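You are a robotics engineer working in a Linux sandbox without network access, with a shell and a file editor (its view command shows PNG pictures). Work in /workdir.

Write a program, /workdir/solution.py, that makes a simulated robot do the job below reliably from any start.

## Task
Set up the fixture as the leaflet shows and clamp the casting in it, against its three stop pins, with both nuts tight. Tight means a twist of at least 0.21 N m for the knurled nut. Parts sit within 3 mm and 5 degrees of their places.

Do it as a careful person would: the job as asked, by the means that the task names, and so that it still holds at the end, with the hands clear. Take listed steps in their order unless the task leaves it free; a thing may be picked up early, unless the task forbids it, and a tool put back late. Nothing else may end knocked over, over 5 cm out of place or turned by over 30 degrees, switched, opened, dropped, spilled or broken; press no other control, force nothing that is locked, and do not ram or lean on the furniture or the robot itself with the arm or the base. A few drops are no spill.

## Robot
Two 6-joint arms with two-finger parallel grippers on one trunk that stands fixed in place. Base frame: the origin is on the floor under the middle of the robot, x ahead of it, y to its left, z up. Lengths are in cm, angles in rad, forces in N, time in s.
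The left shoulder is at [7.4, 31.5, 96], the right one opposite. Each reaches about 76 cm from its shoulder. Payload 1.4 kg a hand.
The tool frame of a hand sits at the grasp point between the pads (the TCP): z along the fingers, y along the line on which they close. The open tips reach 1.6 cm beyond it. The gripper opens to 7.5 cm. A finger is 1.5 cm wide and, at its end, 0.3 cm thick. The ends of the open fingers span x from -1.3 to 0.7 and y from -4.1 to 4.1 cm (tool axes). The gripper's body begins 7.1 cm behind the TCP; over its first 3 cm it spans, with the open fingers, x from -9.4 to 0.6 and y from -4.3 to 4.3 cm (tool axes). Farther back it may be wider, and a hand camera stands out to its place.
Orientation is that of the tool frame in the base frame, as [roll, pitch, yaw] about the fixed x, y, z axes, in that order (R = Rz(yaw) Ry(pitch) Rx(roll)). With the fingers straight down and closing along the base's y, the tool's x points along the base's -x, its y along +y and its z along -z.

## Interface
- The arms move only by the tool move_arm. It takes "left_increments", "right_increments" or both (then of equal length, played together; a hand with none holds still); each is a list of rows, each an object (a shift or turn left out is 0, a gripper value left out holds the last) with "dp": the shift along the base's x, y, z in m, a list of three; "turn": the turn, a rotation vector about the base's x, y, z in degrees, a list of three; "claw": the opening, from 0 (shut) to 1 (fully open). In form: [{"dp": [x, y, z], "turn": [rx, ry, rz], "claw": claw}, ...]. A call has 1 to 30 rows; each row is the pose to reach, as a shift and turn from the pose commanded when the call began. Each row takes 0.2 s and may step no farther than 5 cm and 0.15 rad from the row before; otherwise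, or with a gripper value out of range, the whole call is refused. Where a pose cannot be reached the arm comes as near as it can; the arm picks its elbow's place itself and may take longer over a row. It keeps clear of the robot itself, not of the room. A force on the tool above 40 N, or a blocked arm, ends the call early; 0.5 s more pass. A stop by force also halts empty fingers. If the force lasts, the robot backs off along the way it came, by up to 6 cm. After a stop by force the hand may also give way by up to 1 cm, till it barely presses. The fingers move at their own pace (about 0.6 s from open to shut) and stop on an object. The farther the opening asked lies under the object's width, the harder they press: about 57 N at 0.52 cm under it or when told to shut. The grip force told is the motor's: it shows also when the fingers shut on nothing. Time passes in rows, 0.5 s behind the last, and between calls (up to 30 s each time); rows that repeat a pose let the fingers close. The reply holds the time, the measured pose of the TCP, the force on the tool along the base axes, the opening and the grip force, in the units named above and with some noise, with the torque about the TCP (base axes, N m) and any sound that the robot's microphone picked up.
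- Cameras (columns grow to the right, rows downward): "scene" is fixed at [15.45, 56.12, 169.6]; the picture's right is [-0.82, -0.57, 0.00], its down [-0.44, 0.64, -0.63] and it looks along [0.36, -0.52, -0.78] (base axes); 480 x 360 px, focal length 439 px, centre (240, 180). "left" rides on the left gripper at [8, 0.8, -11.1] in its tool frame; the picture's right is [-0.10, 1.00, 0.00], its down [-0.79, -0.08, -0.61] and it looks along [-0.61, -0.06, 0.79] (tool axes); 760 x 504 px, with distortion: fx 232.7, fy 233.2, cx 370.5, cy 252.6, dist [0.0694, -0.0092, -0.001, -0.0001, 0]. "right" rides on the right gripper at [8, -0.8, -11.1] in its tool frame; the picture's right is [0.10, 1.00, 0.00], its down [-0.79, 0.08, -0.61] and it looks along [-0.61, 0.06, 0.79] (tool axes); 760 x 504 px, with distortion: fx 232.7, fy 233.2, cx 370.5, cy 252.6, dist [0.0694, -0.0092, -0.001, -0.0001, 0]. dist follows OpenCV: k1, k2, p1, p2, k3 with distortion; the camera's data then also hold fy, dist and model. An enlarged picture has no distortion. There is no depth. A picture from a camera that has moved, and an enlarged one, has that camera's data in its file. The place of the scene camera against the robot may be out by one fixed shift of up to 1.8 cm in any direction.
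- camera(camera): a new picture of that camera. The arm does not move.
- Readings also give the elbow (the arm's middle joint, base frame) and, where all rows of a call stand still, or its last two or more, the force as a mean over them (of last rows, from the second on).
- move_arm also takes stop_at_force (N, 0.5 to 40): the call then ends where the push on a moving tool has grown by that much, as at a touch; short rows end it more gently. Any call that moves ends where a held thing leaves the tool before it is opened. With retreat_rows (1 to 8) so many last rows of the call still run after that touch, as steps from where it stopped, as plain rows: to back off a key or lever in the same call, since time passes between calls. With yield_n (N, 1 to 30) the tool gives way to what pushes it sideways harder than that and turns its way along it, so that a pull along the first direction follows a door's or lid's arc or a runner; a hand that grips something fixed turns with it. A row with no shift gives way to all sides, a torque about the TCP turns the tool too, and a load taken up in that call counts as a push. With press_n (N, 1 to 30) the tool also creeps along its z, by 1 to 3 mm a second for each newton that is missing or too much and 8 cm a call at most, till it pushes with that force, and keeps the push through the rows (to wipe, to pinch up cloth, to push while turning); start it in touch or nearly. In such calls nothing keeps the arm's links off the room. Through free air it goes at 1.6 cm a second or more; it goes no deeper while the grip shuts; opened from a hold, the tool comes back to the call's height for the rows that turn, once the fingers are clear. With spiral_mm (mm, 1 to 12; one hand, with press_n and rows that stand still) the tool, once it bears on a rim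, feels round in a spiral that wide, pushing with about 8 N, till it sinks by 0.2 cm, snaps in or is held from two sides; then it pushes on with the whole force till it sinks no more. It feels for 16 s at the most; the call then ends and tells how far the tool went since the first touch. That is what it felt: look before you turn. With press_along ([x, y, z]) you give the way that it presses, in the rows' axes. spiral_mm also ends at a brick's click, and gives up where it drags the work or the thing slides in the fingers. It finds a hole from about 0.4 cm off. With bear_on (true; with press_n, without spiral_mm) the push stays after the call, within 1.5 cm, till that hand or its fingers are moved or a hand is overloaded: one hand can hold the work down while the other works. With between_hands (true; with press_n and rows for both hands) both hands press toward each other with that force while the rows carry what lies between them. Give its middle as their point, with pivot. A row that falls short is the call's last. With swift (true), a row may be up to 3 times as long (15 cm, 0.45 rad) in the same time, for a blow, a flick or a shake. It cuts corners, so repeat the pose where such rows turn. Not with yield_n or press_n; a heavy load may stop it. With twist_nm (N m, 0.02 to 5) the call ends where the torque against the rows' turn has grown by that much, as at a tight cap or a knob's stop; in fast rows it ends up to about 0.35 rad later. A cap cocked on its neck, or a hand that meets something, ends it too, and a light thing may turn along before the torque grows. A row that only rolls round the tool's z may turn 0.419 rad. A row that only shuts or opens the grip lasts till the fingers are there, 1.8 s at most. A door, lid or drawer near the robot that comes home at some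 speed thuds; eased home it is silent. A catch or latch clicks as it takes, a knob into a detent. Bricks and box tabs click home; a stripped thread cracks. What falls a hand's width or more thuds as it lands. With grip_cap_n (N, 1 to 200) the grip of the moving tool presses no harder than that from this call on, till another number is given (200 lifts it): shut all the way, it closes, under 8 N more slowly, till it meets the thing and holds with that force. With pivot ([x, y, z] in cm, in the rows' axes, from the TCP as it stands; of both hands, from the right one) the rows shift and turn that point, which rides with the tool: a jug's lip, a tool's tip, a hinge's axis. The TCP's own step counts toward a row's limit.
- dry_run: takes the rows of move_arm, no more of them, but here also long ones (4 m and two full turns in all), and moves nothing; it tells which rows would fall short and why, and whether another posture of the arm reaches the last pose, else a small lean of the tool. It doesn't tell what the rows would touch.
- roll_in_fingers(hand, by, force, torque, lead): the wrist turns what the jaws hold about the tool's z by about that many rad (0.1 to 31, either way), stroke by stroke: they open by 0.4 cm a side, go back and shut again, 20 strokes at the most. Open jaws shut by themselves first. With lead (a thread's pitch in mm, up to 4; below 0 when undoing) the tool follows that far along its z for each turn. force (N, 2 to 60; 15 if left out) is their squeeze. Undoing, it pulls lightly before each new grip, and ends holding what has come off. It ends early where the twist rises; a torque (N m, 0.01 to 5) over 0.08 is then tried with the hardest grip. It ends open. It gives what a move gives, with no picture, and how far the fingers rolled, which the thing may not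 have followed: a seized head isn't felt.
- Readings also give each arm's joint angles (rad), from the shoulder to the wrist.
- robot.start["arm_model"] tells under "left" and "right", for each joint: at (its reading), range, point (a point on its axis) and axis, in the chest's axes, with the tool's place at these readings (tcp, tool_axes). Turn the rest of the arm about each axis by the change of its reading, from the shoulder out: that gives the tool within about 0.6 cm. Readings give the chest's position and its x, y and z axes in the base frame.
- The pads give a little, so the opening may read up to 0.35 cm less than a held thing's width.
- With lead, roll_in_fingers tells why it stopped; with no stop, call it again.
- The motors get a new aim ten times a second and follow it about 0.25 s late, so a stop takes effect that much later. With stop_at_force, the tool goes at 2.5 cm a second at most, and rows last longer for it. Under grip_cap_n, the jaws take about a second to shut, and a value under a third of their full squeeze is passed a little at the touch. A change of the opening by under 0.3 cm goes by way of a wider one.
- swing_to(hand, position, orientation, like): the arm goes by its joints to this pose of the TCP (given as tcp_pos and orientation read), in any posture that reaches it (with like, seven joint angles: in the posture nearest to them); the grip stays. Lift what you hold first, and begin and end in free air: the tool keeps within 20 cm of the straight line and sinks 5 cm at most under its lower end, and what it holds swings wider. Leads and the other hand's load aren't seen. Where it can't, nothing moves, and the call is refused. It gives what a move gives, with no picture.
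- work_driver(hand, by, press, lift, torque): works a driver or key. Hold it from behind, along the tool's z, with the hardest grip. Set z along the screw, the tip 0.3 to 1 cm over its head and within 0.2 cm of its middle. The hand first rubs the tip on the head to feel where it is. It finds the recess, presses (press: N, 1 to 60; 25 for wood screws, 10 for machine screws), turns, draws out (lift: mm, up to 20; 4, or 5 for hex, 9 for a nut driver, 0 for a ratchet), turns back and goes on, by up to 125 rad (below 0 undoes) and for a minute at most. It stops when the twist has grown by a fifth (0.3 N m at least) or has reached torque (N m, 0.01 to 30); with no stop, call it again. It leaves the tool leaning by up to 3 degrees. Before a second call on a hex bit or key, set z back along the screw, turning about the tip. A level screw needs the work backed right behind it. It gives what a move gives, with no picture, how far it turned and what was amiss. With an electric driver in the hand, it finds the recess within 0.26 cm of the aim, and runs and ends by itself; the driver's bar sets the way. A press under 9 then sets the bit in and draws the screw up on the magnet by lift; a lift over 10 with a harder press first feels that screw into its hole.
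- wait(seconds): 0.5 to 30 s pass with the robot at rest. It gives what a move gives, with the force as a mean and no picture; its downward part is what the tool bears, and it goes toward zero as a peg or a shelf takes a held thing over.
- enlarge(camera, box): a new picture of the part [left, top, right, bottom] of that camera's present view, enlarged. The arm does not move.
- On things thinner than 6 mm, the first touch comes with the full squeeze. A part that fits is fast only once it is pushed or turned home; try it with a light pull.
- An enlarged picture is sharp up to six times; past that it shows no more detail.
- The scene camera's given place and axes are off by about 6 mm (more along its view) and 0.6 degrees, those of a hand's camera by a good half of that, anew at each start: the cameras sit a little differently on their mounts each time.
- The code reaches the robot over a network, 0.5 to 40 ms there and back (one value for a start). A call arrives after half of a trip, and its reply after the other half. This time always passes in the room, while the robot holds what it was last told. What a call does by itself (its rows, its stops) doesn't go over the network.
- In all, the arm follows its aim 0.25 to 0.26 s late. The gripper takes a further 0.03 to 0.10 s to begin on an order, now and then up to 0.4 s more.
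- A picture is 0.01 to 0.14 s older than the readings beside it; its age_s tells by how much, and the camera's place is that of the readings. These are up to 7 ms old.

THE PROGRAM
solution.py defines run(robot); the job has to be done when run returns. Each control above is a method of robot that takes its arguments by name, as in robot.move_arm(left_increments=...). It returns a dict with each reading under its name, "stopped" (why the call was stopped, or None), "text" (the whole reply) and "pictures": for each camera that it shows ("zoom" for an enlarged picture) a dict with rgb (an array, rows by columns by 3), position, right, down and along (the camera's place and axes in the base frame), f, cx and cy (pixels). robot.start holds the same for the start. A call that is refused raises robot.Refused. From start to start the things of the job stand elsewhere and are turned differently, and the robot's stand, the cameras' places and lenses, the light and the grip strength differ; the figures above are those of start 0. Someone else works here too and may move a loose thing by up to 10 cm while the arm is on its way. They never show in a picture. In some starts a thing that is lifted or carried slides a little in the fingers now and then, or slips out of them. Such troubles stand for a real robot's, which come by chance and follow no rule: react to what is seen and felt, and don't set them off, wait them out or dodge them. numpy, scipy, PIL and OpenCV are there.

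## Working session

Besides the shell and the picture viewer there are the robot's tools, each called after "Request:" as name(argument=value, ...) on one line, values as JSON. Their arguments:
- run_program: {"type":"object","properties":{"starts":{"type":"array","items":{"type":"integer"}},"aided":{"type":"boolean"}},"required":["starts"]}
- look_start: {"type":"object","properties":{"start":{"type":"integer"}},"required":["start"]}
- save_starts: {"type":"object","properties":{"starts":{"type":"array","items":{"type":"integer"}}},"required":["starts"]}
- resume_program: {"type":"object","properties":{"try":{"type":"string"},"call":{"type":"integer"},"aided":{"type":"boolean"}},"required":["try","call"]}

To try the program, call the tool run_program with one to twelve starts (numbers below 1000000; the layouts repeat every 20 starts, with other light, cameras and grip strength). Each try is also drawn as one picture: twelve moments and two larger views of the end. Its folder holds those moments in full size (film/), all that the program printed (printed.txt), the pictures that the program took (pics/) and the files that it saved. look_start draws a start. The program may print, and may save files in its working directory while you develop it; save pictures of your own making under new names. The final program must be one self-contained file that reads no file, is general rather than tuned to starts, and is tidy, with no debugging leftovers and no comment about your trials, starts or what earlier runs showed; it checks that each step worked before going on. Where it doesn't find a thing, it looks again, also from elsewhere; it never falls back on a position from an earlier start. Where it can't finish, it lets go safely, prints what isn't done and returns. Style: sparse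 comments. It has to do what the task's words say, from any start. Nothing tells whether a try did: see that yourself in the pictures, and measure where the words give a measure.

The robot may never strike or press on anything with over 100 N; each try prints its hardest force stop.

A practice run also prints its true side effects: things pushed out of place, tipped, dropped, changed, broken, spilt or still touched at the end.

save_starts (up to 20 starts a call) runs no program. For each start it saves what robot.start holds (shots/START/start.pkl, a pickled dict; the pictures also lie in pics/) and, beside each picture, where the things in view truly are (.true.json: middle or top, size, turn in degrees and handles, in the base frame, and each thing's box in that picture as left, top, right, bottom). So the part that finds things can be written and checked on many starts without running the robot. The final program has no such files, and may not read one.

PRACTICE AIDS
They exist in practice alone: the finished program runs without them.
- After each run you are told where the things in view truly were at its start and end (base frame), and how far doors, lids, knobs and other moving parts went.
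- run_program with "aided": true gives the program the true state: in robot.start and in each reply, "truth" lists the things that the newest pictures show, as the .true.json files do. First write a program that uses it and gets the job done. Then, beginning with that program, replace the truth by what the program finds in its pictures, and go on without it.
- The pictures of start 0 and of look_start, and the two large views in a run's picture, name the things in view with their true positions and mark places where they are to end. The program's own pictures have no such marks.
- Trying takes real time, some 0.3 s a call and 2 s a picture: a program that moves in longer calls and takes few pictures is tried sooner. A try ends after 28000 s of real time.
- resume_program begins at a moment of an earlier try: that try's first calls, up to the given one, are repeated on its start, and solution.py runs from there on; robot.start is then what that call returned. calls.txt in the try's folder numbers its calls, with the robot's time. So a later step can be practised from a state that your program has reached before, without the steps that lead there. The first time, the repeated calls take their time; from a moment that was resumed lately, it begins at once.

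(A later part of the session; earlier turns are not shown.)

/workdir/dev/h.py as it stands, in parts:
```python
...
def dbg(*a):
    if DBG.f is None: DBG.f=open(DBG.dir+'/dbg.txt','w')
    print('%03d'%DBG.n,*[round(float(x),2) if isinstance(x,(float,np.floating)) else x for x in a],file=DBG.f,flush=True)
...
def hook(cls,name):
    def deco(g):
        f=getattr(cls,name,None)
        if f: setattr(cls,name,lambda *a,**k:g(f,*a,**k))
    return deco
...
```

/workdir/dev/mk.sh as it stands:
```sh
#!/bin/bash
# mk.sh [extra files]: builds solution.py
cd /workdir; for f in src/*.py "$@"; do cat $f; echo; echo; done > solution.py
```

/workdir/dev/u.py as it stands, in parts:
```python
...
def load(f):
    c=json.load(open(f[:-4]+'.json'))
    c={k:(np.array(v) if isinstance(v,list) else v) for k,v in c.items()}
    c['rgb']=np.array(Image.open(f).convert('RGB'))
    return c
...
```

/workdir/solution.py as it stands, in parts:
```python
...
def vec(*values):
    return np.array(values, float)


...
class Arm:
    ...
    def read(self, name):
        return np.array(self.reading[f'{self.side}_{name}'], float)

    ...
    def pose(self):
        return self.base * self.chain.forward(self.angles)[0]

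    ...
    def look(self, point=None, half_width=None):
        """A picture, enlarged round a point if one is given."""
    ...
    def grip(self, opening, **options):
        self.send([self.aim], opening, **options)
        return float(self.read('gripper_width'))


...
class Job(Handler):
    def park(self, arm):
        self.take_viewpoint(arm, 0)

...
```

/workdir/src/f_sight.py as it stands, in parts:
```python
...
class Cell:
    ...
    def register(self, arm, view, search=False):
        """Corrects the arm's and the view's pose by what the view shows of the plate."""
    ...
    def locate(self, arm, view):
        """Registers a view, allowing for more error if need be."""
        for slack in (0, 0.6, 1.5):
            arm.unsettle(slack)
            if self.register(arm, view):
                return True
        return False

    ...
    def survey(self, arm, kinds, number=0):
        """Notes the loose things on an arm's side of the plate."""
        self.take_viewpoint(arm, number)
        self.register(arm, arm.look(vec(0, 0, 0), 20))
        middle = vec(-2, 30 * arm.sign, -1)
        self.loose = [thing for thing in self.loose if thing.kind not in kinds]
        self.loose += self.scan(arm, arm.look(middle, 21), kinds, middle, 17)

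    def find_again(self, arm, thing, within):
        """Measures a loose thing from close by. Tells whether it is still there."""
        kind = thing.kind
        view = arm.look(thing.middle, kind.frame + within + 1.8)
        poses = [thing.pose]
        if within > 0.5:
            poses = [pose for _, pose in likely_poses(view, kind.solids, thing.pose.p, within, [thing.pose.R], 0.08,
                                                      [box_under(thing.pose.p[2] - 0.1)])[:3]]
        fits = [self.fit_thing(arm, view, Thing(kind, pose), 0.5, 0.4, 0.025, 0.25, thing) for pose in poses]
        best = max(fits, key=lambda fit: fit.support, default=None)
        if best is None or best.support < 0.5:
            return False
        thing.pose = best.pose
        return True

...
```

View /workdir/runs/021_start2/film.png

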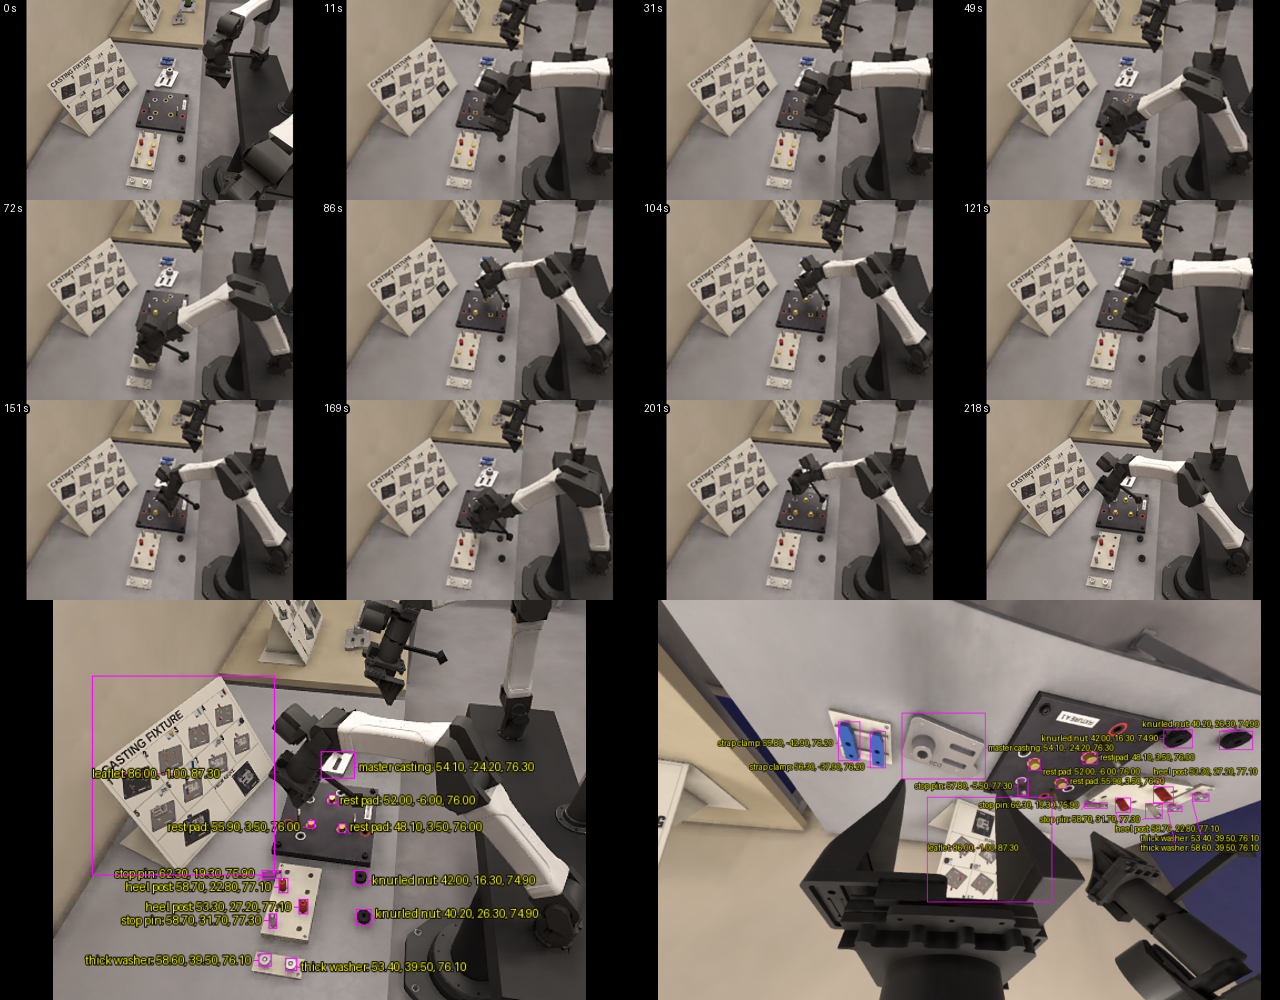

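```bash
cd /workdir; tail -4 runs/021_start2/calls.txt | cut -c1-600; echo; tail -4 runs/021_start3/calls.txt | cut -c1-600; tail -45 runs/021_start3/dbg.txt | cut -c1-200; python3 - <<'E'
import pickle,numpy as np
for r in ('021_start2','021_start3'):
    s,log=pickle.load(open(f'runs/{r}/log.pkl','rb'))
    for name,k,rep in log[-2:]:
        print(name,{a:b for a,b in k.items() if 'incr' not in a})
        for row in k['left_increments']: print('   ',np.round(np.array(row['dp'])*100,1),np.round(row['turn'],1),row['claw'])
        print(rep['text'])
E
```

```text
133 212.8 s move_arm
134 214.0 s move_arm
135 215.5 s move_arm
136 217.7 s move_arm

160 243.7 s move_arm
161 244.8 s move_arm
162 246.4 s move_arm
163 248.4 s move_arm
125   lift 0.41 [-0.01  0.10]
126   go [ 0.00 -0.07  0.20  0.03  0.12  0.01] F [-5.60  3.50  1.70]
126   lift -0.1 [ 0.01  0.07]
128   grip 3.4 3.36 0.2 [ 0.01 -0.01 -0.01 -0.01  0.02 -0.01]
129   go [-0.11  0.08 -0.21  0.18  0.30  0.00] F [-1.40  1.60 -1.70]
130  reg l True 0.94 226 [-0.03 -0.04 -0.03  0.02  0.03 -0.10]
130 INSPECT stop pin True 0.89* 0.67 0.65 [ 0.01 -0.02  0.03 -0.57 -0.33  0.00]
130 PLAN stop pin [ 6.80 18.27 -0.01] [ 5.79  7.20  0.00] h-12 t26 o3.4 m0.80 h-39 t26 o3.4 m0.69 1.66
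131   travel l [-0.26 -0.21  0.14  0.15  0.32 -0.12] elb 1.09 fr [-0.05 -0.18 -0.27 -0.01 -0.10  0.03] [ 0.25  0.97  0.43  0.33  0.35  0.31]
132  again stop pin True 0.90* 0.53 0.28 [ 0.01  0.22 -0.20  0.28  0.49  0.00]
134  again stop pin True 0.82* [-0.05  0.01  0.04 -0.02  0.28 -0.00]
135   nudge [-0.19 -0.04 -0.53] -> [-0.12  0.05 -0.27] [ 0.30 -0.10  0.10]
136   nudge [-0.12  0.05 -0.27] -> [ 0.03 -0.05  0.13] [-0.00 -0.50  0.30]
137   nudge [ 0.03 -0.05  0.13] -> [-0.09  0.04  0.02] [ 0.30 -0.20  0.10]
138   grip 0 1.26 50.8 [ 0.02  0.03  0.03  0.09 -0.04  0.18]
139   go [ 0.13 -0.01  0.13  0.01 -0.17  0.02] F [-0.10 -0.20 -2.60]
140   travel l [ 0.16  0.14 -0.11 -0.06 -0.14 -0.17] elb 0.85 fr [-0.08 -0.17 -0.24 -0.03 -0.11  0.02] [ 0.24  0.98  0.45  0.34  0.36  0.33]
141  reg l True 0.85 268 [ 0.09 -0.09  0.06 -0.21 -0.22  0.02]
141  held True 0.82* 0.84 0.85 [-0.06 -0.01 -0.02  0.33  0.38 -0.17] at [ 5.73  6.92  2.42] 0.5 -25.83
142   go [ 0.21 -0.02  0.07 -0.18 -0.27 -0.02] F [ 0.60 -0.30  1.20]
143  reg l True 0.74 241 [ 0.00 -0.09 -0.00 -0.08 -0.09 -0.09]
143  held True 0.80* [ 0.03 -0.00 -0.00 -0.28  0.44  0.15] at [ 5.54  7.17  0.31] 0.69 -26.09
144   nudge [ 0.25  0.03 -0.06] -> [ 0.10  0.10 -0.10] [-0.50  0.00  0.10]
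145   nudge [ 0.10  0.10 -0.10] -> [ 0.06 -0.06 -0.09] [-0.90  0.20  0.30]
146   nudge [ 0.06 -0.06 -0.09] -> [ 0.16 -0.07 -0.01] [-1.00  0.00  0.60]
147   nudge [ 0.16 -0.07 -0.01] -> [ 0.09 -0.01 -0.05] [-0.80  0.10  0.20]
148   nudge [ 0.09 -0.01 -0.05] -> [ 0.05 -0.04 -0.06] [-0.90  0.30  0.60]
149   go [ 0.05  0.09  0.31  0.11  0.37 -0.03] F [ 2.20 -1.10  2.20]
149   lift 0.84 [-0.02 -0.10]
149   lift 0.84 [-0.02 -0.10]
150   go [-0.04  0.07  0.23  0.24  0.13 -0.05] F [-2.60 -0.40  1.50]
150   lift -0.13 [ 0.06 -0.09]
152   grip 3.4 3.36 0.1 [ 0.05 -0.02  0.00 -0.05 -0.12  0.00]
153   go [-0.08  0.05 -0.15  0.10  0.20  0.01] F [-4.10  0.80 -2.00]
154  reg l True 0.65 294 [-0.03  0.04 -0.09  0.12  0.08  0.01]
154 INSPECT stop pin True 0.91* 0.62 0.48 [ 0.05 -0.06 -0.02 -0.40 -0.39 -0.00]
154 PLAN stop pin [ 6.81 31.79 -0.01] [-2.00 -9.28  0.00] h2 t32 o3.4 m0.80 h-41 t32 o3.4 m0.80 2.3
155   travel l [-0.16 -0.28 -0.20 -0.07 -0.20 -0.03] elb 1.38 fr [-0.11 -0.23 -0.15 -0.12 -0.09  0.02] [ 0.26  0.94  0.46  0.38  0.38  0.34]
156  again stop pin True 0.92* 0.52 0.45 [ 0.10  0.25 -0.14  0.41  0.04  0.00]
158  again stop pin True 0.85* [-0.04 -0.07  0.02 -0.04  0.25  0.00]
159   nudge [-0.05 -0.04 -0.72] -> [-0.24 -0.02 -0.24] [ 0.20  0.50  0.10]
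160   nudge [-0.24 -0.02 -0.24] -> [-0.06 -0.05 -0.03] [ 0.20  0.00  0.10]
161   grip 0 1.28 51.1 [-0.08 -0.00 -0.07 -0.01  0.32 -0.00]
162   go [ 0.14 -0.02  0.21 -0.00 -0.16 -0.03] F [-0.90 -0.20 -1.80]
163 STOPPED stopped in row 7 (left hand): the held thing left the tool; the commanded pose is now the measured one
move_arm {}
    [ 0.7 -0.1  2.5] [-0.3 -2.1  0.6] 0.0
    [ 0.7 -0.1  3.1] [-0.3 -2.1  0.6] 0.0
    [ 0.7 -0.1  3.8] [-0.3 -2.1  0.6] 0.0
    [ 0.6 -0.1  4.4] [-0.3 -2.1  0.6] 0.0
    [ 0.6 -0.1  4.4] [-0.3 -2.1  0.6] 0.0
t: 215.5
left_tcp_pos: [58.46, 18.5, 81.45]
left_orientation: [3.128, 0.464, 2.889]
left_wrist_force: [-0.6, -1.6, -2.3]
left_torque: [-0.05, -0.07, 0.01]
left_gripper_width: 1.27
left_finger_force: 55.2
left_joint angles: [0.218, 0.904, 0.0, 1.208, 0.565, 1.569, -0.031]
left_elbow: [28.0, 24.99, 112.37]
right_tcp_pos: [40.18, -26.69, 97.32]
right_orientation: [3.102, 0.196, -3.03]
right_wrist_force: [0.3, -0.2, -0.2]
right_torque: [-0.03, -0.03, 0.02]
right_gripper_width: 7.5
right_finger_force: 0.0
right_joint angles: [0.079, 0.26, 0.0, 1.541, 1.145, 1.524, -0.033]
right_elbow: [15.08, -29.32, 121.58]
left joints allow a turn about the tool's z of: [2.094, -2.094]
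chest position: [0.01, -0.0, 96.0]
chest axes: [[1.0, 0.0, 0.0], [0.0, 1.0, 0.0], [0.0, 0.0, 1.0]]
move_arm {}
    [-0.2  0.1  2.3] [0.1 0.4 0.1] 0.0
    [-0.3  0.1  4.8] [0.1 0.4 0. ] 0.0
    [-0.4  0.2  7.2] [0.1 0.4 0. ] 0.0
    [-0.6 -2.9  5.7] [0.8 1.9 1.1] 0.0
    [-0.8 -5.6  5.7] [0.9 1.7 2. ] 0.0
    [-1.1 -8.4  5.7] [0.9 1.3 3. ] 0.0
    [ -1.6 -11.1   5.7] [0.9 0.9 3.9] 0.0
    [ -1.4 -11.2   4.9] [ 0.1 -0.6  3.9] 0.0
    [ -1.6 -11.1   1.2] [0.9 0.9 3.9] 0.0
    [ -1.7 -11.1  -0.7] [0.9 0.9 3.9] 0.0
    [ -1.7 -11.1  -0.7] [0.9 0.9 3.9] 0.0
t: 217.7
left_tcp_pos: [57.85, 9.09, 88.67]
left_orientation: [3.119, 0.475, 2.934]
left_wrist_force: [9.6, -5.0, 1.7]
left_torque: [0.02, 0.04, 0.04]
left_gripper_width: 0.01
left_finger_force: 42.0
left_joint angles: [0.403, 0.976, 0.0, 0.784, 0.92, 1.682, 0.175]
left_elbow: [27.75, 20.84, 110.8]
right_tcp_pos: [40.19, -26.64, 97.32]
right_orientation: [3.102, 0.196, -3.028]
right_wrist_force: [-2.2, -1.1, 0.0]
right_torque: [-0.02, 0.03, 0.01]
right_gripper_width: 7.5
right_finger_force: 0.1
right_joint angles: [0.08, 0.262, 0.0, 1.541, 1.145, 1.525, -0.031]
right_elbow: [15.08, -29.32, 121.58]
left joints allow a turn about the tool's z of: [2.269, -1.92]
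chest position: [0.01, -0.0, 96.0]
chest axes: [[1.0, 0.0, 0.0], [0.0, 1.0, 0.0], [0.0, 0.0, 1.0]]
stopped in row 8 (left hand): the held thing left the tool; the commanded pose is now the measured one
move_arm {}
    [0.8 0.1 2.6] [ 0.1 -2.2  0.1] 0.0
    [0.8 0.2 3.2] [ 0.1 -2.2  0.1] 0.0
    [0.7 0.2 3.8] [ 0.1 -2.2  0.1] 0.0
    [0.7 0.2 4.4] [ 0.1 -2.2  0.1] 0.0
    [0.7 0.2 4.4] [ 0.1 -2.2  0.1] 0.0
t: 246.4
left_tcp_pos: [58.23, 32.06, 81.35]
left_orientation: [-3.117, 0.531, -3.117]
left_wrist_force: [-0.9, -0.2, -1.8]
left_torque: [0.05, -0.03, 0.05]
left_gripper_width: 1.28
left_finger_force: 51.4
left_joint angles: [-0.049, 0.794, 0.0, 1.431, 0.386, 1.532, -0.023]
left_elbow: [26.82, 31.17, 114.39]
right_tcp_pos: [40.23, -27.26, 96.99]
right_orientation: [-3.138, 0.19, -3.093]
right_wrist_force: [1.1, -0.2, -0.2]
right_torque: [-0.04, 0.01, -0.03]
right_gripper_width: 7.5
right_finger_force: 0.1
right_joint angles: [0.08, 0.265, 0.0, 1.548, 1.14, 1.58, 0.031]
right_elbow: [14.94, -29.13, 121.42]
left joints allow a turn about the tool's z of: [2.094, -2.094]
chest position: [-0.0, 0.01, 96.02]
chest axes: [[1.0, 0.0, 0.0], [0.0, 1.0, 0.0], [0.0, 0.0, 1.0]]
move_arm {}
    [-0.2  0.   1.7] [0.  0.2 0. ] 0.0
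    [-0.3  0.   3.6] [0.  0.2 0. ] 0.0
    [-0.3  0.1  5.4] [0.  0.2 0. ] 0.0
    [-0.4  0.1  7.3] [0.  0.2 0. ] 0.0
    [-0.2 -1.8  6.5] [-0.2  1.1 -1.9] 0.0
    [-0.  -3.7  5.7] [-0.3  2.1 -3.8] 0.0
    [ 0.4 -6.9  5.7] [-0.5  2.  -7.1] 0.0
    [  0.5 -10.    5.8] [ -0.5   2.  -10.4] 0.0
    [  0.5 -13.2   5.8] [ -0.5   1.9 -13.7] 0.0
    [  0.2 -16.5   5.8] [ -0.5   1.9 -17. ] 0.0
    [ -0.2 -19.7   5.9] [ -0.5   1.8 -20.4] 0.0
    [ -0.9 -22.9   5.9] [ -0.5   1.8 -23.7] 0.0
    [ -1.8 -26.1   5.9] [ -0.5   1.7 -27. ] 0.0
    [ -2.9 -29.2   5.8] [ -0.5   1.7 -30.3] 0.0
    [ -4.2 -32.3   5.8] [ -0.5   1.7 -33.6] 0.0
    [ -5.8 -35.3   5.8] [ -0.5   1.6 -37. ] 0.0
    [ -7.5 -38.2   5.8] [ -0.5   1.6 -40.3] 0.0
    [ -9.4 -41.    5.7] [ -0.6   1.6 -43.6] 0.0
    [ -9.3 -41.2   5.7] [ -1.1  -0.2 -43.6] 0.0
    [ -9.4 -41.    2.6] [ -0.6   1.4 -43.6] 0.0
    [ -9.5 -41.    0.8] [ -0.5   1.7 -43.6] 0.0
    [ -9.5 -41.   -0.7] [ -0.4   1.7 -43.6] 0.0
    [ -9.5 -41.   -0.7] [ -0.4   1.7 -43.6] 0.0
t: 248.4
left_tcp_pos: [58.56, 30.44, 88.98]
left_orientation: [-3.115, 0.534, 3.135]
left_wrist_force: [2.4, -0.6, 0.0]
left_torque: [0.03, 0.0, 0.03]
left_gripper_width: 0.0
left_finger_force: 39.4
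left_joint angles: [-0.019, 0.712, 0.0, 1.262, 0.635, 1.532, -0.023]
left_elbow: [25.12, 30.33, 115.95]
right_tcp_pos: [40.24, -27.21, 96.99]
right_orientation: [-3.138, 0.19, -3.091]
right_wrist_force: [-1.8, -0.5, -0.9]
right_torque: [-0.01, 0.0, 0.0]
right_gripper_width: 7.5
right_finger_force: 0.0
right_joint angles: [0.082, 0.265, 0.0, 1.548, 1.14, 1.581, 0.031]
right_elbow: [14.94, -29.13, 121.42]
left joints allow a turn about the tool's z of: [2.094, -2.094]
chest position: [-0.0, 0.01, 96.02]
chest axes: [[1.0, 0.0, 0.0], [0.0, 1.0, 0.0], [0.0, 0.0, 1.0]]
stopped in row 7 (left hand): the held thing left the tool; the commanded pose is now the measured one
```

```bash
cd /workdir; grep -l "left the tool" runs/*/dbg.txt runs/*/printed.txt 2>/dev/null; for d in runs/*; do echo $d $(grep -c "grip 0" $d/dbg.txt 2>/dev/null) $(grep -c "left the tool" $d/dbg.txt 2>/dev/null); done; cat dev/lib.py dev/pic.py dev/mont.py dev/replay.py; nproc; free -g
```

```text
runs/021_start2/dbg.txt
runs/021_start3/dbg.txt
runs/002_start12
runs/003_start0
runs/004_start0
runs/004_start1
runs/004_start10
runs/004_start13
runs/004_start14
runs/004_start17
runs/004_start19
runs/004_start2
runs/004_start3
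runs/004_start5
runs/004_start7
runs/004_start9
runs/005_start0
runs/006_start0
runs/007_start0
runs/008_start0
runs/008_start11
runs/008_start12
runs/008_start4
runs/008_start5
runs/008_start9
runs/009_start12 0 0
runs/009_start5 0 0
runs/009_start9 0 0
runs/010_start0 8 0
runs/011_start0 0 0
runs/011_start21 0 0
runs/012_start0 0 0
runs/013_start0 0 0
runs/014_start0 8 0
runs/014_start21 2 0
runs/015_start21
runs/016_start21 0 0
runs/017_start21 0 0
runs/018_start21 0 0
runs/019_start0 2 0
runs/020_start0 9 0
runs/021_start2 5 1
runs/021_start3 6 1
import sys,glob,pickle,json,time; sys.path.insert(0,'/workdir/dev')
import u
for _f in sorted(glob.glob('/workdir/src/[a-y]_*.py')): exec(compile(open(_f).read(),_f,'exec'))
from scipy.optimize import least_squares
np.set_printoptions(precision=3,suppress=True,linewidth=200)
def readpose(c): return Pose(c['position'],Rotation.from_matrix(np.array([c['right'],c['down'],c['along']]).T).as_matrix())
def draw(v,P,im=None,col=(255,0,255),cam=None):
    im=v.rgb.copy() if im is None else im
    for p in v.project(P,cam):
        if np.abs(p).max()<5000: cv2.circle(im,(int(round(p[0]*8)),int(round(p[1]*8))),6,col,-1,cv2.LINE_AA,3)
    return im
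def ortho(v,x0,x1,y0,y1,z,s,grid=1):
    A,B=np.meshgrid(np.arange(x1,x0,-1/s),np.arange(y1,y0,-1/s),indexing='ij')
    im=sample(v.rgb,v.project(np.stack([A,B,A*0+z],-1)))
    if grid:
        for k in np.arange(np.ceil(x0+.01),x1,grid): im[int(round((x1-k)*s))%im.shape[0],::5]=(0,255,0) if k%5 else (255,0,0)
        for k in np.arange(np.ceil(y0+.01),y1,grid): im[::5,int(round((y1-k)*s))%im.shape[1]]=(0,255,0) if k%5 else (255,0,0)
    return im
import sys,glob,os,pickle
sys.path.insert(0,'/workdir/dev')
def pics(d):
    start,log=pickle.load(open(d+'/log.pkl','rb'))
    P=sorted((f for f in glob.glob(d+'/pics/*.png') if '/000_' not in f),key=lambda f:int(os.path.basename(f).split('_')[0]))
    return dict(zip([n+1 for n,l in enumerate(log) if l[2].get('pictures')],P))
if __name__=='__main__':
    import u
    P=pics(sys.argv[1]);u.montage([P[int(n)] for n in sys.argv[4:]],cols=int(sys.argv[2]),scale=float(sys.argv[3]))
import sys; sys.path.insert(0,'/workdir/dev')
from u import *
montage(sys.argv[3:],cols=int(sys.argv[1]),scale=float(sys.argv[2]))
# replay.py run_dir [solution]: feeds recorded replies to the current solution
import sys,pickle,glob,os,shutil,numpy as np
from PIL import Image
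d=sys.argv[1];start,log=pickle.load(open(d+'/log.pkl','rb'))
PICS=sorted((f for f in glob.glob(d+'/pics/*.png') if '/000_' not in f),key=lambda f:int(os.path.basename(f).split('_')[0]))
PICS=PICS[len(PICS)-sum(len(l[2].get('pictures') or ()) for l in log):]
class End(BaseException): pass
class R:
    Refused=type('Refused',(Exception,),{})
    def __init__(s): s.start=start;s.i=0
    def __getattr__(s,name):
        def call(**k):
            if name=='swing_to' and (s.i>=len(log) or log[s.i][0]!=name): raise s.Refused
            if name=='move_arm' and os.environ.get('SKIP') and s.i<len(log) and log[s.i][0]!=name: return s.last
            if name in('camera','enlarge'):
                while s.i<len(log) and log[s.i][0]=='move_arm' and os.environ.get('SKIP'): s.i+=1
            if s.i>=len(log) or log[s.i][0]!=name: print('replay ends at',s.i,name);raise End
            r=dict(log[s.i][2]);s.i+=1
            if r.get('pictures'): r['pictures']={c:dict(p,rgb=np.array(Image.open(PICS.pop(0)).convert('RGB'))) for c,p in r['pictures'].items()}
            if name=='move_arm': s.last=r
            return r
        return call
g={};exec(compile(open('/workdir/solution.py').read(),'solution.py','exec'),g)
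shutil.rmtree('/tmp/rp',ignore_errors=True);os.makedirs('/tmp/rp');g['DBG'].dir='/tmp/rp'
try: g['run'](R())
except End: pass
if os.environ.get('KEEP'):
    pickle.dump({n:(v.pose.p,v.pose.R) for n,(v,a) in g['DBG'].views.items()}|{a.side:(a.mount.p,a.mount.R) for v,a in g['DBG'].views.values()},open(d+'/views.pkl','wb'))
2
               total        used        free      shared  buff/cache   available
Mem:               3           0           3           0           0           3
Swap:              0           0           0
```

```bash
cd /workdir; cat runs/014_start21/dbg.txt | cut -c1-200 | tail -50; grep -h "held" runs/021_start3/dbg.txt runs/020_start0/dbg.txt runs/019_start0/dbg.txt | cut -c1-160 | head -70
```

```text
023  reg l True 0.88 237 [ 0.03  0.10 -0.00  0.11  0.05  0.04]
023  held True 0.84* [ 0.05  0.00 -0.06  0.22  0.03 -0.15] at [ 3.64  3.82  0.25] 0.64 -3.7
024   nudge [ 0.26 -0.32  0.00] -> [ 0.18 -0.06 -0.03] [ 0.40 -0.50  0.30]
025   nudge [ 0.18 -0.06 -0.03] -> [-0.04  0.05 -0.11] [ 0.60 -0.00  0.60]
026  reg l True 0.93 268 [ 0.01  0.00  0.02 -0.03 -0.03  0.02]
026  held True 0.79* [ 0.01  0.00 -0.02 -0.10  0.05  0.07] at [ 3.94  3.46  0.39] 0.5 -4.34
027   go [ 0.10 -0.01  0.43  0.14 -0.15  0.25] F [ 1.10  0.60  1.10]
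027   lift 0.72 [-0.11 -0.00]
027   lift 0.72 [-0.11 -0.00]
028   go [ 0.08  0.00  0.14  0.08 -0.02  0.23] F [-0.70  0.80  3.90]
028   lift -0.04 [-0.08 -0.01]
028 LIFT -0.04
030   grip 3.8 3.76 0.1 [-0.01  0.00 -0.01  0.03  0.01 -0.05]
031   go [ 0.05 -0.03  0.40 -0.11 -0.15 -0.01] F [ 0.60  0.30 -2.40]
032  reg l True 0.91 351 [ 0.01  0.10 -0.02  0.08  0.04  0.07]
032 INSPECT rest pad True 0.79* 0.55 0.39 [-0.01  0.01 -0.03 -0.11 -0.25  0.00]
032 CHECKPOINT
032 PLAN rest pad [ 1.31 31.79 -0.00] [ 0.00 -6.00  0.00] h1 t29 o3.8 m0.80 h-38 t29 o3.8 m0.72 3.29
033   travel l [-0.03 -0.06 -0.01 -0.23  0.02  0.11] elb 1.64 fr [-0.05 -0.07 -0.13  0.05  0.02 -0.16] [ 0.23  0.74  0.46  0.49  0.32  0.19]
034  again rest pad True 0.82* 0.36 0.22 [-0.05  0.23 -0.26  0.24 -0.65  0.00]
036  again rest pad True 0.72* [ 0.01 -0.03 -0.05 -0.13  0.18 -0.00]
037   nudge [-0.08 -0.09 -0.71] -> [-0.08 -0.05 -0.04] [-0.10 -0.20  0.10]
038   grip 0 1.64 59.1 [ 0.02 -0.00 -0.00 -0.01 -0.03 -0.00]
039   go [ 0.30 -0.02  0.25 -0.09 -0.62 -0.06] F [-0.10 -0.10 -2.80]
040   travel l [ 0.66 -0.05  0.55 -0.34 -1.26  0.41] elb 0.65 fr [-0.13  0.01 -0.22  0.05 -0.01 -0.13] [ 0.21  0.77  0.42  0.49  0.33  0.21]
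041  reg l True 0.99 340 [-0.16  0.07 -0.06  0.03  0.02 -0.21]
041  held True 0.84* 0.88 0.88 [-0.08 -0.00  0.00 -0.00  0.37  0.00] at [-0.85 -5.91  0.91] 1.67 -39.46
042   go [ 0.11  0.00  0.10 -0.11 -0.31  0.23] F [-5.90  3.90  1.00]
043  reg l True 0.94 313 [ 0.09  0.03  0.06 -0.17 -0.13  0.09]
043  held True 0.76* [ 0.07  0.01 -0.08 -0.17  2.62  0.10] at [-0.16 -5.86  0.41] 2.72 -38.99
044   nudge [ 0.16 -0.14 -0.16] -> [-0.08  0.08 -0.18] [-1.10 -1.70 -0.10]
045   nudge [-0.08  0.08 -0.18] -> [-0.03  0.01 -0.00] [-1.40 -1.80  0.10]
046   nudge [-0.03  0.01 -0.00] -> [ 0.01 -0.01  0.02] [-1.40 -1.90  0.00]
046   nudge [ 0.01 -0.01  0.02] -> [ 0.01 -0.01  0.02] [-1.40 -1.90  0.00]
047   go [ 0.01 -0.02  1.06  0.01 -0.07  0.02] F [ 2.40 -3.00 -3.00]
047   lift 0.09 [-0.01  0.02]
047   lift 0.09 [-0.01  0.02]
048   go [ 0.05 -0.08  0.09 -0.05 -0.11 -0.13] F [ 1.70 -1.40  1.80]
048   lift 0.01 [-0.06  0.09]
048 LIFT 0.01
050   grip 3.8 3.85 0.1 [ 0.03 -0.02  0.02 -0.02 -0.05  0.00]
051   go [ 0.11 -0.07  0.52 -0.20 -0.25 -0.00] F [-0.10  0.10 -2.00]
052  reg l True 0.99 318 [ 0.04  0.04 -0.11  0.07  0.04  0.04]
052 INSPECT rest pad True 0.75* 0.43 0.25 [-0.02  0.02 -0.02 -0.26 -0.19  0.00]
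052 CHECKPOINT
052 PLAN rest pad [  6.77  27.28   0.00] [-3.90  3.50  0.00] h-4 t17 o3.8 m0.60 h-17 t17 o3.8 m0.38 4.99
053   travel l [ 0.20 -0.31  0.39 -0.51 -0.22 -0.28] elb 0.69 fr [-0.14  0.05 -0.37  0.20 -0.05 -0.09] [ 0.22  0.90  0.43  0.53  0.32  0.18]
054  again rest pad True 0.66* 0.48 0.32 [ 1.73  0.23  0.51 -1.00  0.61 -0.00]
056  again rest pad False 0.00 [ 0.00  0.00  0.00  0.00  0.00  0.00]
056 pick failed
029  held True 0.86* [ 0.03 -0.02 -0.07  0.08  1.11 -0.05] at [ 3.42  3.63  1.81] 1.57 -4.19
031  held True 0.70* [ 0.07 -0.00 -0.09  0.24  0.21 -0.16] at [ 3.55  3.54  0.22] 0.56 -4.25
034  held True 0.80* [ 0.00  0.00 -0.01  0.15  0.15 -0.09] at [ 3.96  3.46  0.28] 0.67 -4.22
040  held True 0.75* [ 0.02  0.00 -0.03  0.09 -0.21 -0.06] at [ 3.68  3.63 -0.00] 0.18 -4.12
042  held True 0.75* [ 0.01  0.00 -0.02  0.15 -0.06 -0.10] at [ 3.52  3.71  0.25] 0.53 -3.96
045  held True 0.78* [-0.00  0.00  0.00 -0.02  0.03  0.02] at [ 3.77  3.53  0.40] 0.41 -3.8
061  held True 0.74 0.89* 0.89 [-0.05 -0.02  0.08  0.08  4.19 -0.03] at [-0.41 -6.06  2.21] 4.61 -39.9
063  held True 0.76* [ 0.03  0.02 -0.03 -0.01  0.03 -0.01] at [-0.07 -5.81  0.20] 0.63 -39.39
083  held True 0.88* [-0.13 -0.00 -0.02 -0.06  0.95  0.02] at [-3.96  3.28  2.20] 0.99 -14.01
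085  held True 0.83* [-0.02 -0.02  0.05 -0.45  1.98  0.14] at [-3.92  3.70  0.20] 2.08 -13.49
106  held True 0.81* 0.79 0.80 [ 0.11 -0.03 -0.04  0.38  1.48 -0.35] at [ 5.42 -4.99  1.95] 2.1 -35.16
108  held True 0.84* [ 0.05  0.00 -0.06  0.13  0.30 -0.12] at [ 5.50 -5.14  0.03] 1.29 -35.17
118  held True 0.82* [ 0.00  0.01 -0.01 -0.11  0.11  0.11] at [ 5.73 -5.39  0.07] 0.25 -35.69
141  held True 0.82* 0.84 0.85 [-0.06 -0.01 -0.02  0.33  0.38 -0.17] at [ 5.73  6.92  2.42] 0.5 -25.83
143  held True 0.80* [ 0.03 -0.00 -0.00 -0.28  0.44  0.15] at [ 5.54  7.17  0.31] 0.69 -26.09
163 STOPPED stopped in row 7 (left hand): the held thing left the tool; the commanded pose is now the measured one
022  held True 0.76* 0.73 0.60 [-0.05 -0.03 -0.02  0.20 -0.02 -0.06] at [-6.81  3.66  8.22] 0.14 32.25
024  held True 0.45* [-0.01 -0.01  0.01  0.26 -0.16 -0.10] at [-7.14  3.63  6.54] 0.1 32.17
028  held True 0.48* [-0.00 -0.00  0.01  0.05 -0.08 -0.04] at [-7.14  3.59  6.06] 0.33 32.47
030  held True 0.49* [-0.01 -0.01  0.01  0.06 -0.09 -0.04] at [-7.12  3.60  6.07] 0.19 32.54
032  held True 0.47* [ 0.00  0.00 -0.00 -0.08  0.28  0.00] at [-6.99  3.23  5.34] 1.52 -56.64
034  held True 0.51* [ 0.00  0.00 -0.00 -0.01  0.03 -0.02] at [-6.99  3.25  5.37] 1.58 -56.53
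043  held True 0.47* [ 0.05 -0.03  0.04 -0.25  1.93  0.08] at [-7.04  3.56  5.49] 1.23 -88.68
051  held True 0.48* [-0.01  0.01  0.01 -0.33  1.38  0.12] at [-7.03  3.55  5.42] 1.27 -89.32
061  held False 0.42 0.41 0.42 [ 0.00  0.00  0.00  0.00  0.00  0.00] at [-6.99  3.59  5.31] 0.48 -88.83
071  held True 0.49* [ 0.01 -0.05  0.00 -0.32  1.30  0.11] at [-7.04  3.59  5.39] 1.34 -89.19
079  held False 0.39 0.41 0.42 [ 0.00  0.00  0.00  0.00  0.00  0.00] at [-7.01  3.57  5.25] 0.56 -88.58
090  held False 0.11 0.47 0.49 [ 0.00  0.00  0.00  0.00  0.00  0.00] at [-7.05  3.52  4.92] 0.71 -89.31
098  held True 0.47* [-0.05 -0.01 -0.05 -0.27  0.91  0.10] at [-7.02  3.51  5.21] 1.09 -88.44
229  held True 0.91* [ 0.13  0.08 -0.05 -0.19  0.47  0.10] at [-1.19 -4.31  8.75] 0.86 0.42
231  held True 0.86* [ 0.01 -0.00 -0.03  0.17  0.00  0.04] at [-0.68 -4.89  7.09] 1.05 -0.28
233  held True 0.88* [-0.02 -0.00  0.01  0.01 -0.66 -0.01] at [-0.62 -4.73  2.71] 0.64 -0.47
236  held True 0.87* [-0.01 -0.00  0.01 -0.14 -0.22 -0.07] at [ 0.35 -5.55  2.46] 1.55 -1.07
238  held True 0.88* [ 0.00  0.00  0.00 -0.01  0.08  0.01] at [ 0.63 -5.82  2.47] 1.96 -2.11
256  held True 0.82* 0.84 0.81 [-0.08  0.01 -0.10 -0.23 -0.11  0.09] at [-8.97 -6.46  2.17] 0.23 -50.13
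```

```bash
cd /workdir; grep -h "held" runs/010_start0/dbg.txt runs/014_start0/dbg.txt runs/020_start0/dbg.txt runs/0{11,16,17,18}*/dbg.txt| awk '{print}' | grep -E "\[ *-?[0-9.]+ +-?[0-9.]+ +-?[0-9.]+" | python3 -c "
import sys,re
for l in sys.stdin:
    v=[float(x) for x in re.search(r'\[([^\]]*)\]',l).group(1).split()]
    if max(map(abs,v[:3]))>0.3 or max(map(abs,v[3:]))>5: print(l.strip()[:170])
"; tail -c 1500 runs/021_start2/calls.txt | tail -3; ls runs/010_start0 | head; python3 -c "import mujoco" ; pip list 2>/dev/null | head -50
```

```text
277  held True 0.58 97 [ 0.32 -0.01 -0.13  0.19  2.97 -0.06] at [-10.56   3.56   1.72] 3.7
109  held True 0.58 0.85* 0.56 [ 0.28 -0.00  1.33  0.01 -2.51 -0.01] at [ 6.12  6.70  0.09] 2.57 3.65
134 214.0 s move_arm
135 215.5 s move_arm
136 217.7 s move_arm
calls.txt
dbg.txt
film
film.png
log.pkl
o_004.jpg
o_007.jpg
o_009.jpg
o_010.jpg
o_012.jpg
```

View /workdir/runs/021_start3/film.png

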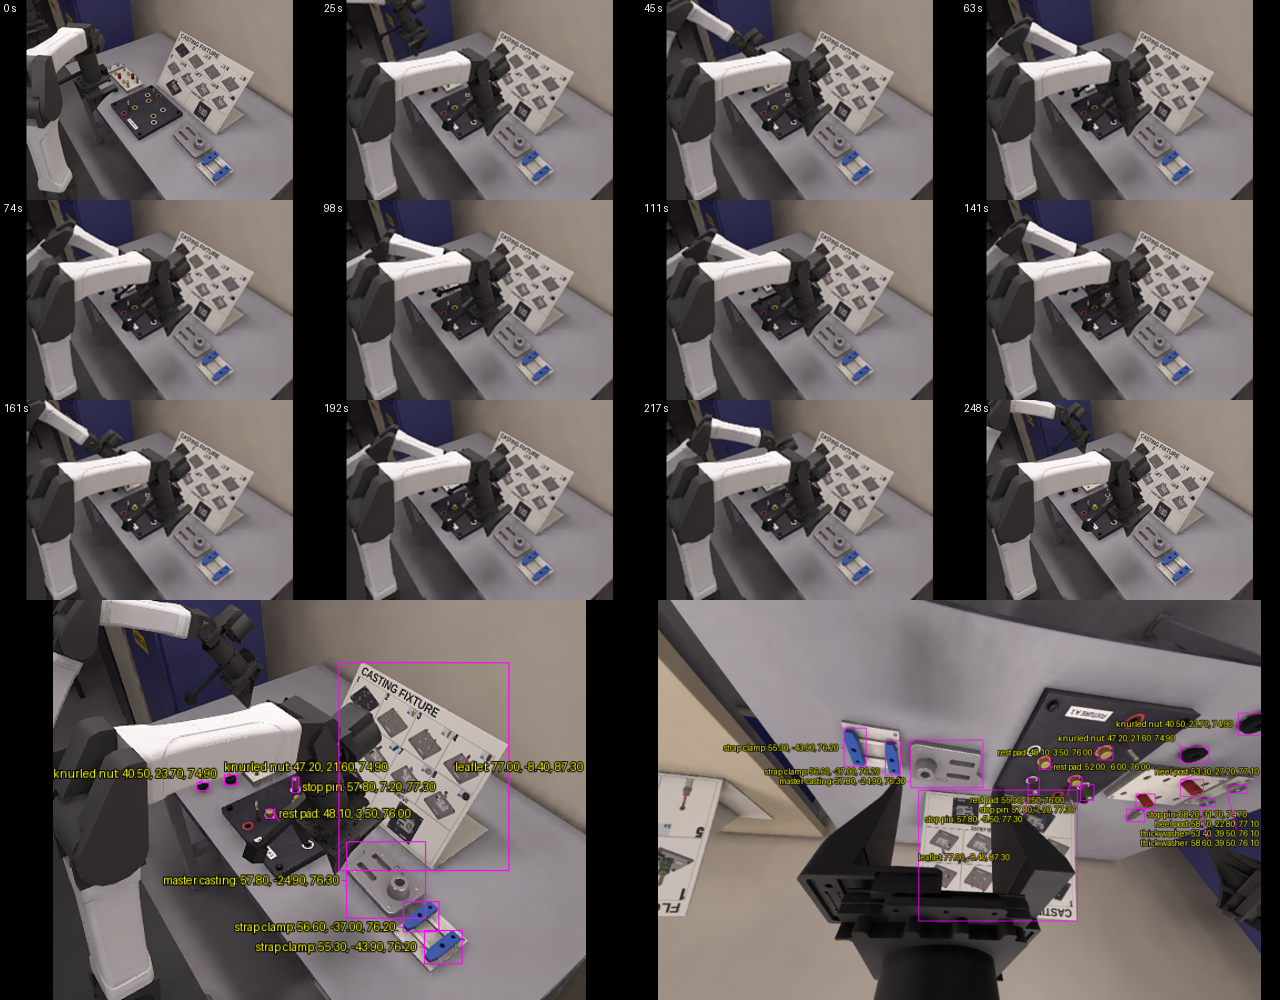

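```bash
cd /workdir; grep -B12 -A6 "^109  held" runs/010_start0/dbg.txt runs/014_start0/dbg.txt runs/020_start0/dbg.txt| grep -B12 -A6 "1.33" | cut -c1-190; python3 - <<'E'
import re
p='src/f_sight.py';s=open(p).read()
s=s.replace("        self.register(arm, arm.look(vec(0, 0, 0), 20))\n","        self.locate(arm, arm.look(vec(0, 0, 0), 20))\n")
s=s.replace("best.support < 0.5:\n            return False\n        thing.pose","best.support < 0.42:\n            return False\n        thing.pose")
open(p,'w').write(s)
E
cat > dev/x6.py <<'E'
def _skip(name):
    @hook(Job,name)
    def _(f,c,*a,**k):
        try: f(c,*a,**k)
        except Trouble as e:
            dbg('TROUBLE',name,e);print('TROUBLE',name,e)
            for arm in (c.left,c.right):
                if arm.held or arm.pose.p[2]<15:
                    arm.held,arm.load=None,0.0
                    arm.grip(5)
                    c.park(arm)
                    arm.look();arm.look(vec(3,20*arm.sign,0),22)
for n in ('set_part','set_casting','set_strap','set_nut'): _skip(n)
E
dev/mk.sh dev/h.py dev/x6.py; python3 -c "import ast;ast.parse(open('solution.py').read())"
```

```text
runs/014_start0/dbg.txt-099 INSPECT stop pin True 0.83* 0.66 0.53 [ 0.07 -0.03 -0.02  0.13  0.10 -0.00]
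runs/014_start0/dbg.txt-099 CHECKPOINT
runs/014_start0/dbg.txt-099 PLAN stop pin [ 6.83 18.24 -0.01] [ 5.79  7.20  0.00] h-13 t26 o3.4 m0.80 h-9 t26 o2.6 m0.75 2.71
runs/014_start0/dbg.txt-100   travel l [-0.04 -0.02 -0.24  0.01  0.21 -0.07] elb 1.09 fr [-0.05 -0.23 -0.04 -0.18  0.07  0.01] [ 0.26  1.00  0.45  0.52  0.34  0.30]
runs/014_start0/dbg.txt-101  again stop pin True 0.87* 0.52 0.31 [ 0.10  0.19 -0.34  0.48  0.11 -0.00]
runs/014_start0/dbg.txt-103  again stop pin True 0.81* [-0.07  0.04  0.07  0.05  0.83 -0.00]
runs/014_start0/dbg.txt-104   nudge [-0.11  0.06 -0.61] -> [-0.25  0.02 -0.14] [ 0.00  0.70  0.10]
runs/014_start0/dbg.txt-105   nudge [-0.25  0.02 -0.14] -> [-0.07  0.02 -0.08] [ 0.20  0.30 -0.30]
runs/014_start0/dbg.txt-106   grip 0 1.26 56.9 [-0.18  0.07 -0.03  0.20  0.47  0.05]
runs/014_start0/dbg.txt-107   go [ 0.23 -0.04  0.27 -0.11 -0.47 -0.00] F [-0.70  0.10 -2.30]
runs/014_start0/dbg.txt-108   travel l [ 0.07  0.15  0.20 -0.20 -0.05 -0.14] elb 0.91 fr [-0.13 -0.21 -0.05 -0.04 -0.02 -0.07] [ 0.23  1.01  0.45  0.52  0.30  0.24]
runs/014_start0/dbg.txt-109  reg l True 0.88 323 [-0.00 -0.22  0.09 -0.60 -0.01 -0.17]
runs/014_start0/dbg.txt:109  held True 0.58 0.85* 0.56 [ 0.28 -0.00  1.33  0.01 -2.51 -0.01] at [ 6.12  6.70  0.09] 2.57 3.65
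runs/014_start0/dbg.txt-110   go [ 0.25  0.04  0.47  0.01 -0.52  0.40] F [-9.10  3.30 -0.60]
runs/014_start0/dbg.txt-111  reg l True 0.83 369 [ 0.07  0.02 -0.04  0.06 -0.19  0.24]
runs/014_start0/dbg.txt-111  held True 0.78* [-0.02 -0.00  0.06  0.14  0.54 -0.07] at [ 5.60  7.17 -0.16] 0.88 3.48
runs/014_start0/dbg.txt-112   nudge [ 0.19  0.03  0.41] -> [ 0.07 -0.09  0.19] [-0.20 -0.60 -0.10]
runs/014_start0/dbg.txt-113   nudge [ 0.07 -0.09  0.19] -> [ 0.06 -0.08 -0.01] [-0.10 -0.50 -0.10]
runs/014_start0/dbg.txt-114   nudge [ 0.06 -0.08 -0.01] -> [ 0.23 -0.05  0.11] [ 0.10 -0.80 -0.60]
```

Request:
run_program(starts=[4,6])

```text
start 4: the program ran to its end; ended at 1307 s after 653 calls; force stops 0; side effects: none; picture: runs/022_start4/film.png
truly, at the start (base frame, cm): rest pad middle [53.3, 31.7, 76.0], turned -90.0 degrees; rest pad middle [53.3, 22.7, 76.0], turned -90.0 degrees; rest pad middle [58.7, 27.2, 76.0], turned -90.0 degrees; stop pin middle [58.7, 31.7, 77.3], turned -90.0 degrees; stop pin middle [58.8, 18.3, 77.3], turned -90.0 degrees; stop pin middle [53.3, 18.3, 77.3], turned -90.0 degrees; heel post middle [53.3, 27.2, 77.1], turned -90.0 degrees; heel post middle [58.7, 22.8, 77.1], turned -90.0 degrees; master casting middle [49.8, -25.1, 76.3], turned -87.0 degrees; strap clamp middle [56.8, -38.1, 76.2], turned -85.0 degrees; thick washer middle [53.4, 39.5, 76.1], turned -90.0 degrees; strap clamp middle [56.4, -42.9, 76.2], turned -91.0 degrees; thick washer middle [58.6, 39.5, 76.1], turned -90.0 degrees; knurled nut middle [41.1, 28.8, 74.9], turned -95.0 degrees; knurled nut middle [41.6, 16.9, 74.9], turned -125.0 degrees
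truly, at the end (base frame, cm): rest pad middle [52.0, -6.0, 76.0], turned -129.0 degrees; rest pad middle [55.9, 3.5, 76.0], turned -94.0 degrees; rest pad middle [48.1, 3.5, 76.0], turned -101.0 degrees; stop pin middle [50.0, -9.3, 77.3], turned -134.0 degrees; stop pin middle [57.8, 7.2, 77.3], turned -120.0 degrees; stop pin middle [57.8, -5.5, 77.3], turned -124.0 degrees; heel post middle [61.8, 3.5, 77.1], turned -101.0 degrees; heel post middle [42.2, 3.5, 77.1], turned -87.0 degrees; master casting middle [52.0, -0.1, 79.7], turned -90.0 degrees; strap clamp middle [58.9, 3.6, 79.6], turned -93.0 degrees; thick washer middle [58.9, 3.6, 80.5], turned 66.0 degrees; strap clamp middle [45.0, 3.6, 79.6], turned 91.0 degrees; thick washer middle [45.7, 5.7, 77.2], turned 8.0 degrees; knurled nut middle [45.1, 3.5, 81.7], turned -82.0 degrees; knurled nut middle [60.8, -1.8, 76.9], turned -156.0 degrees

start 6: the program ran to its end; ended at 1615 s after 758 calls; force stops 0; side effects: fx nut0 on the floor; picture: runs/022_start6/film.png
truly, at the start (base frame, cm): rest pad middle [53.3, 31.7, 76.0], turned -90.0 degrees; rest pad middle [53.3, 22.7, 76.0], turned -90.0 degrees; rest pad middle [58.7, 27.2, 76.0], turned -90.0 degrees; stop pin middle [58.7, 31.7, 77.3], turned -90.0 degrees; stop pin middle [58.8, 18.3, 77.3], turned -90.0 degrees; stop pin middle [53.3, 18.3, 77.3], turned -90.0 degrees; heel post middle [53.3, 27.2, 77.1], turned -90.0 degrees; heel post middle [58.7, 22.8, 77.1], turned -90.0 degrees; master casting middle [49.9, -24.9, 76.3], turned -88.0 degrees; strap clamp middle [56.8, -36.8, 76.2], turned -91.0 degrees; thick washer middle [53.4, 39.5, 76.1], turned -90.0 degrees; strap clamp middle [56.5,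 -43.7, 76.2], turned -80.0 degrees; thick washer middle [58.6, 39.5, 76.1], turned -90.0 degrees; knurled nut middle [46.8, 28.0, 74.9], turned -115.0 degrees; knurled nut middle [40.1, 17.8, 74.9], turned -80.0 degrees
truly, at the end (base frame, cm): rest pad middle [52.0, -6.0, 76.0], turned -129.0 degrees; rest pad middle [55.9, 3.5, 76.0], turned -94.0 degrees; rest pad middle [48.1, 3.5, 76.0], turned -101.0 degrees; stop pin middle [50.0, -9.3, 77.3], turned -130.0 degrees; stop pin middle [57.8, 7.2, 77.3], turned -82.0 degrees; stop pin middle [57.8, -5.5, 77.3], turned -124.0 degrees; heel post middle [61.8, 3.5, 77.1], turned -106.0 degrees; heel post middle [42.2, 3.5, 77.1], turned -77.0 degrees; master casting middle [52.1, -0.1, 79.7], turned -90.0 degrees; strap clamp middle [58.9, 3.6, 79.6], turned -93.0 degrees; thick washer middle [58.8, 3.5, 80.5], turned -61.0 degrees; strap clamp middle [45.1, 3.4, 79.6], turned 87.0 degrees; thick washer middle [45.1, 3.5, 80.5], turned 127.0 degrees; knurled nut middle [101.7, -14.9, 0.9], turned -159.0 degrees; knurled nut middle [70.6, -4.6, 74.9], turned -38.0 degrees
```

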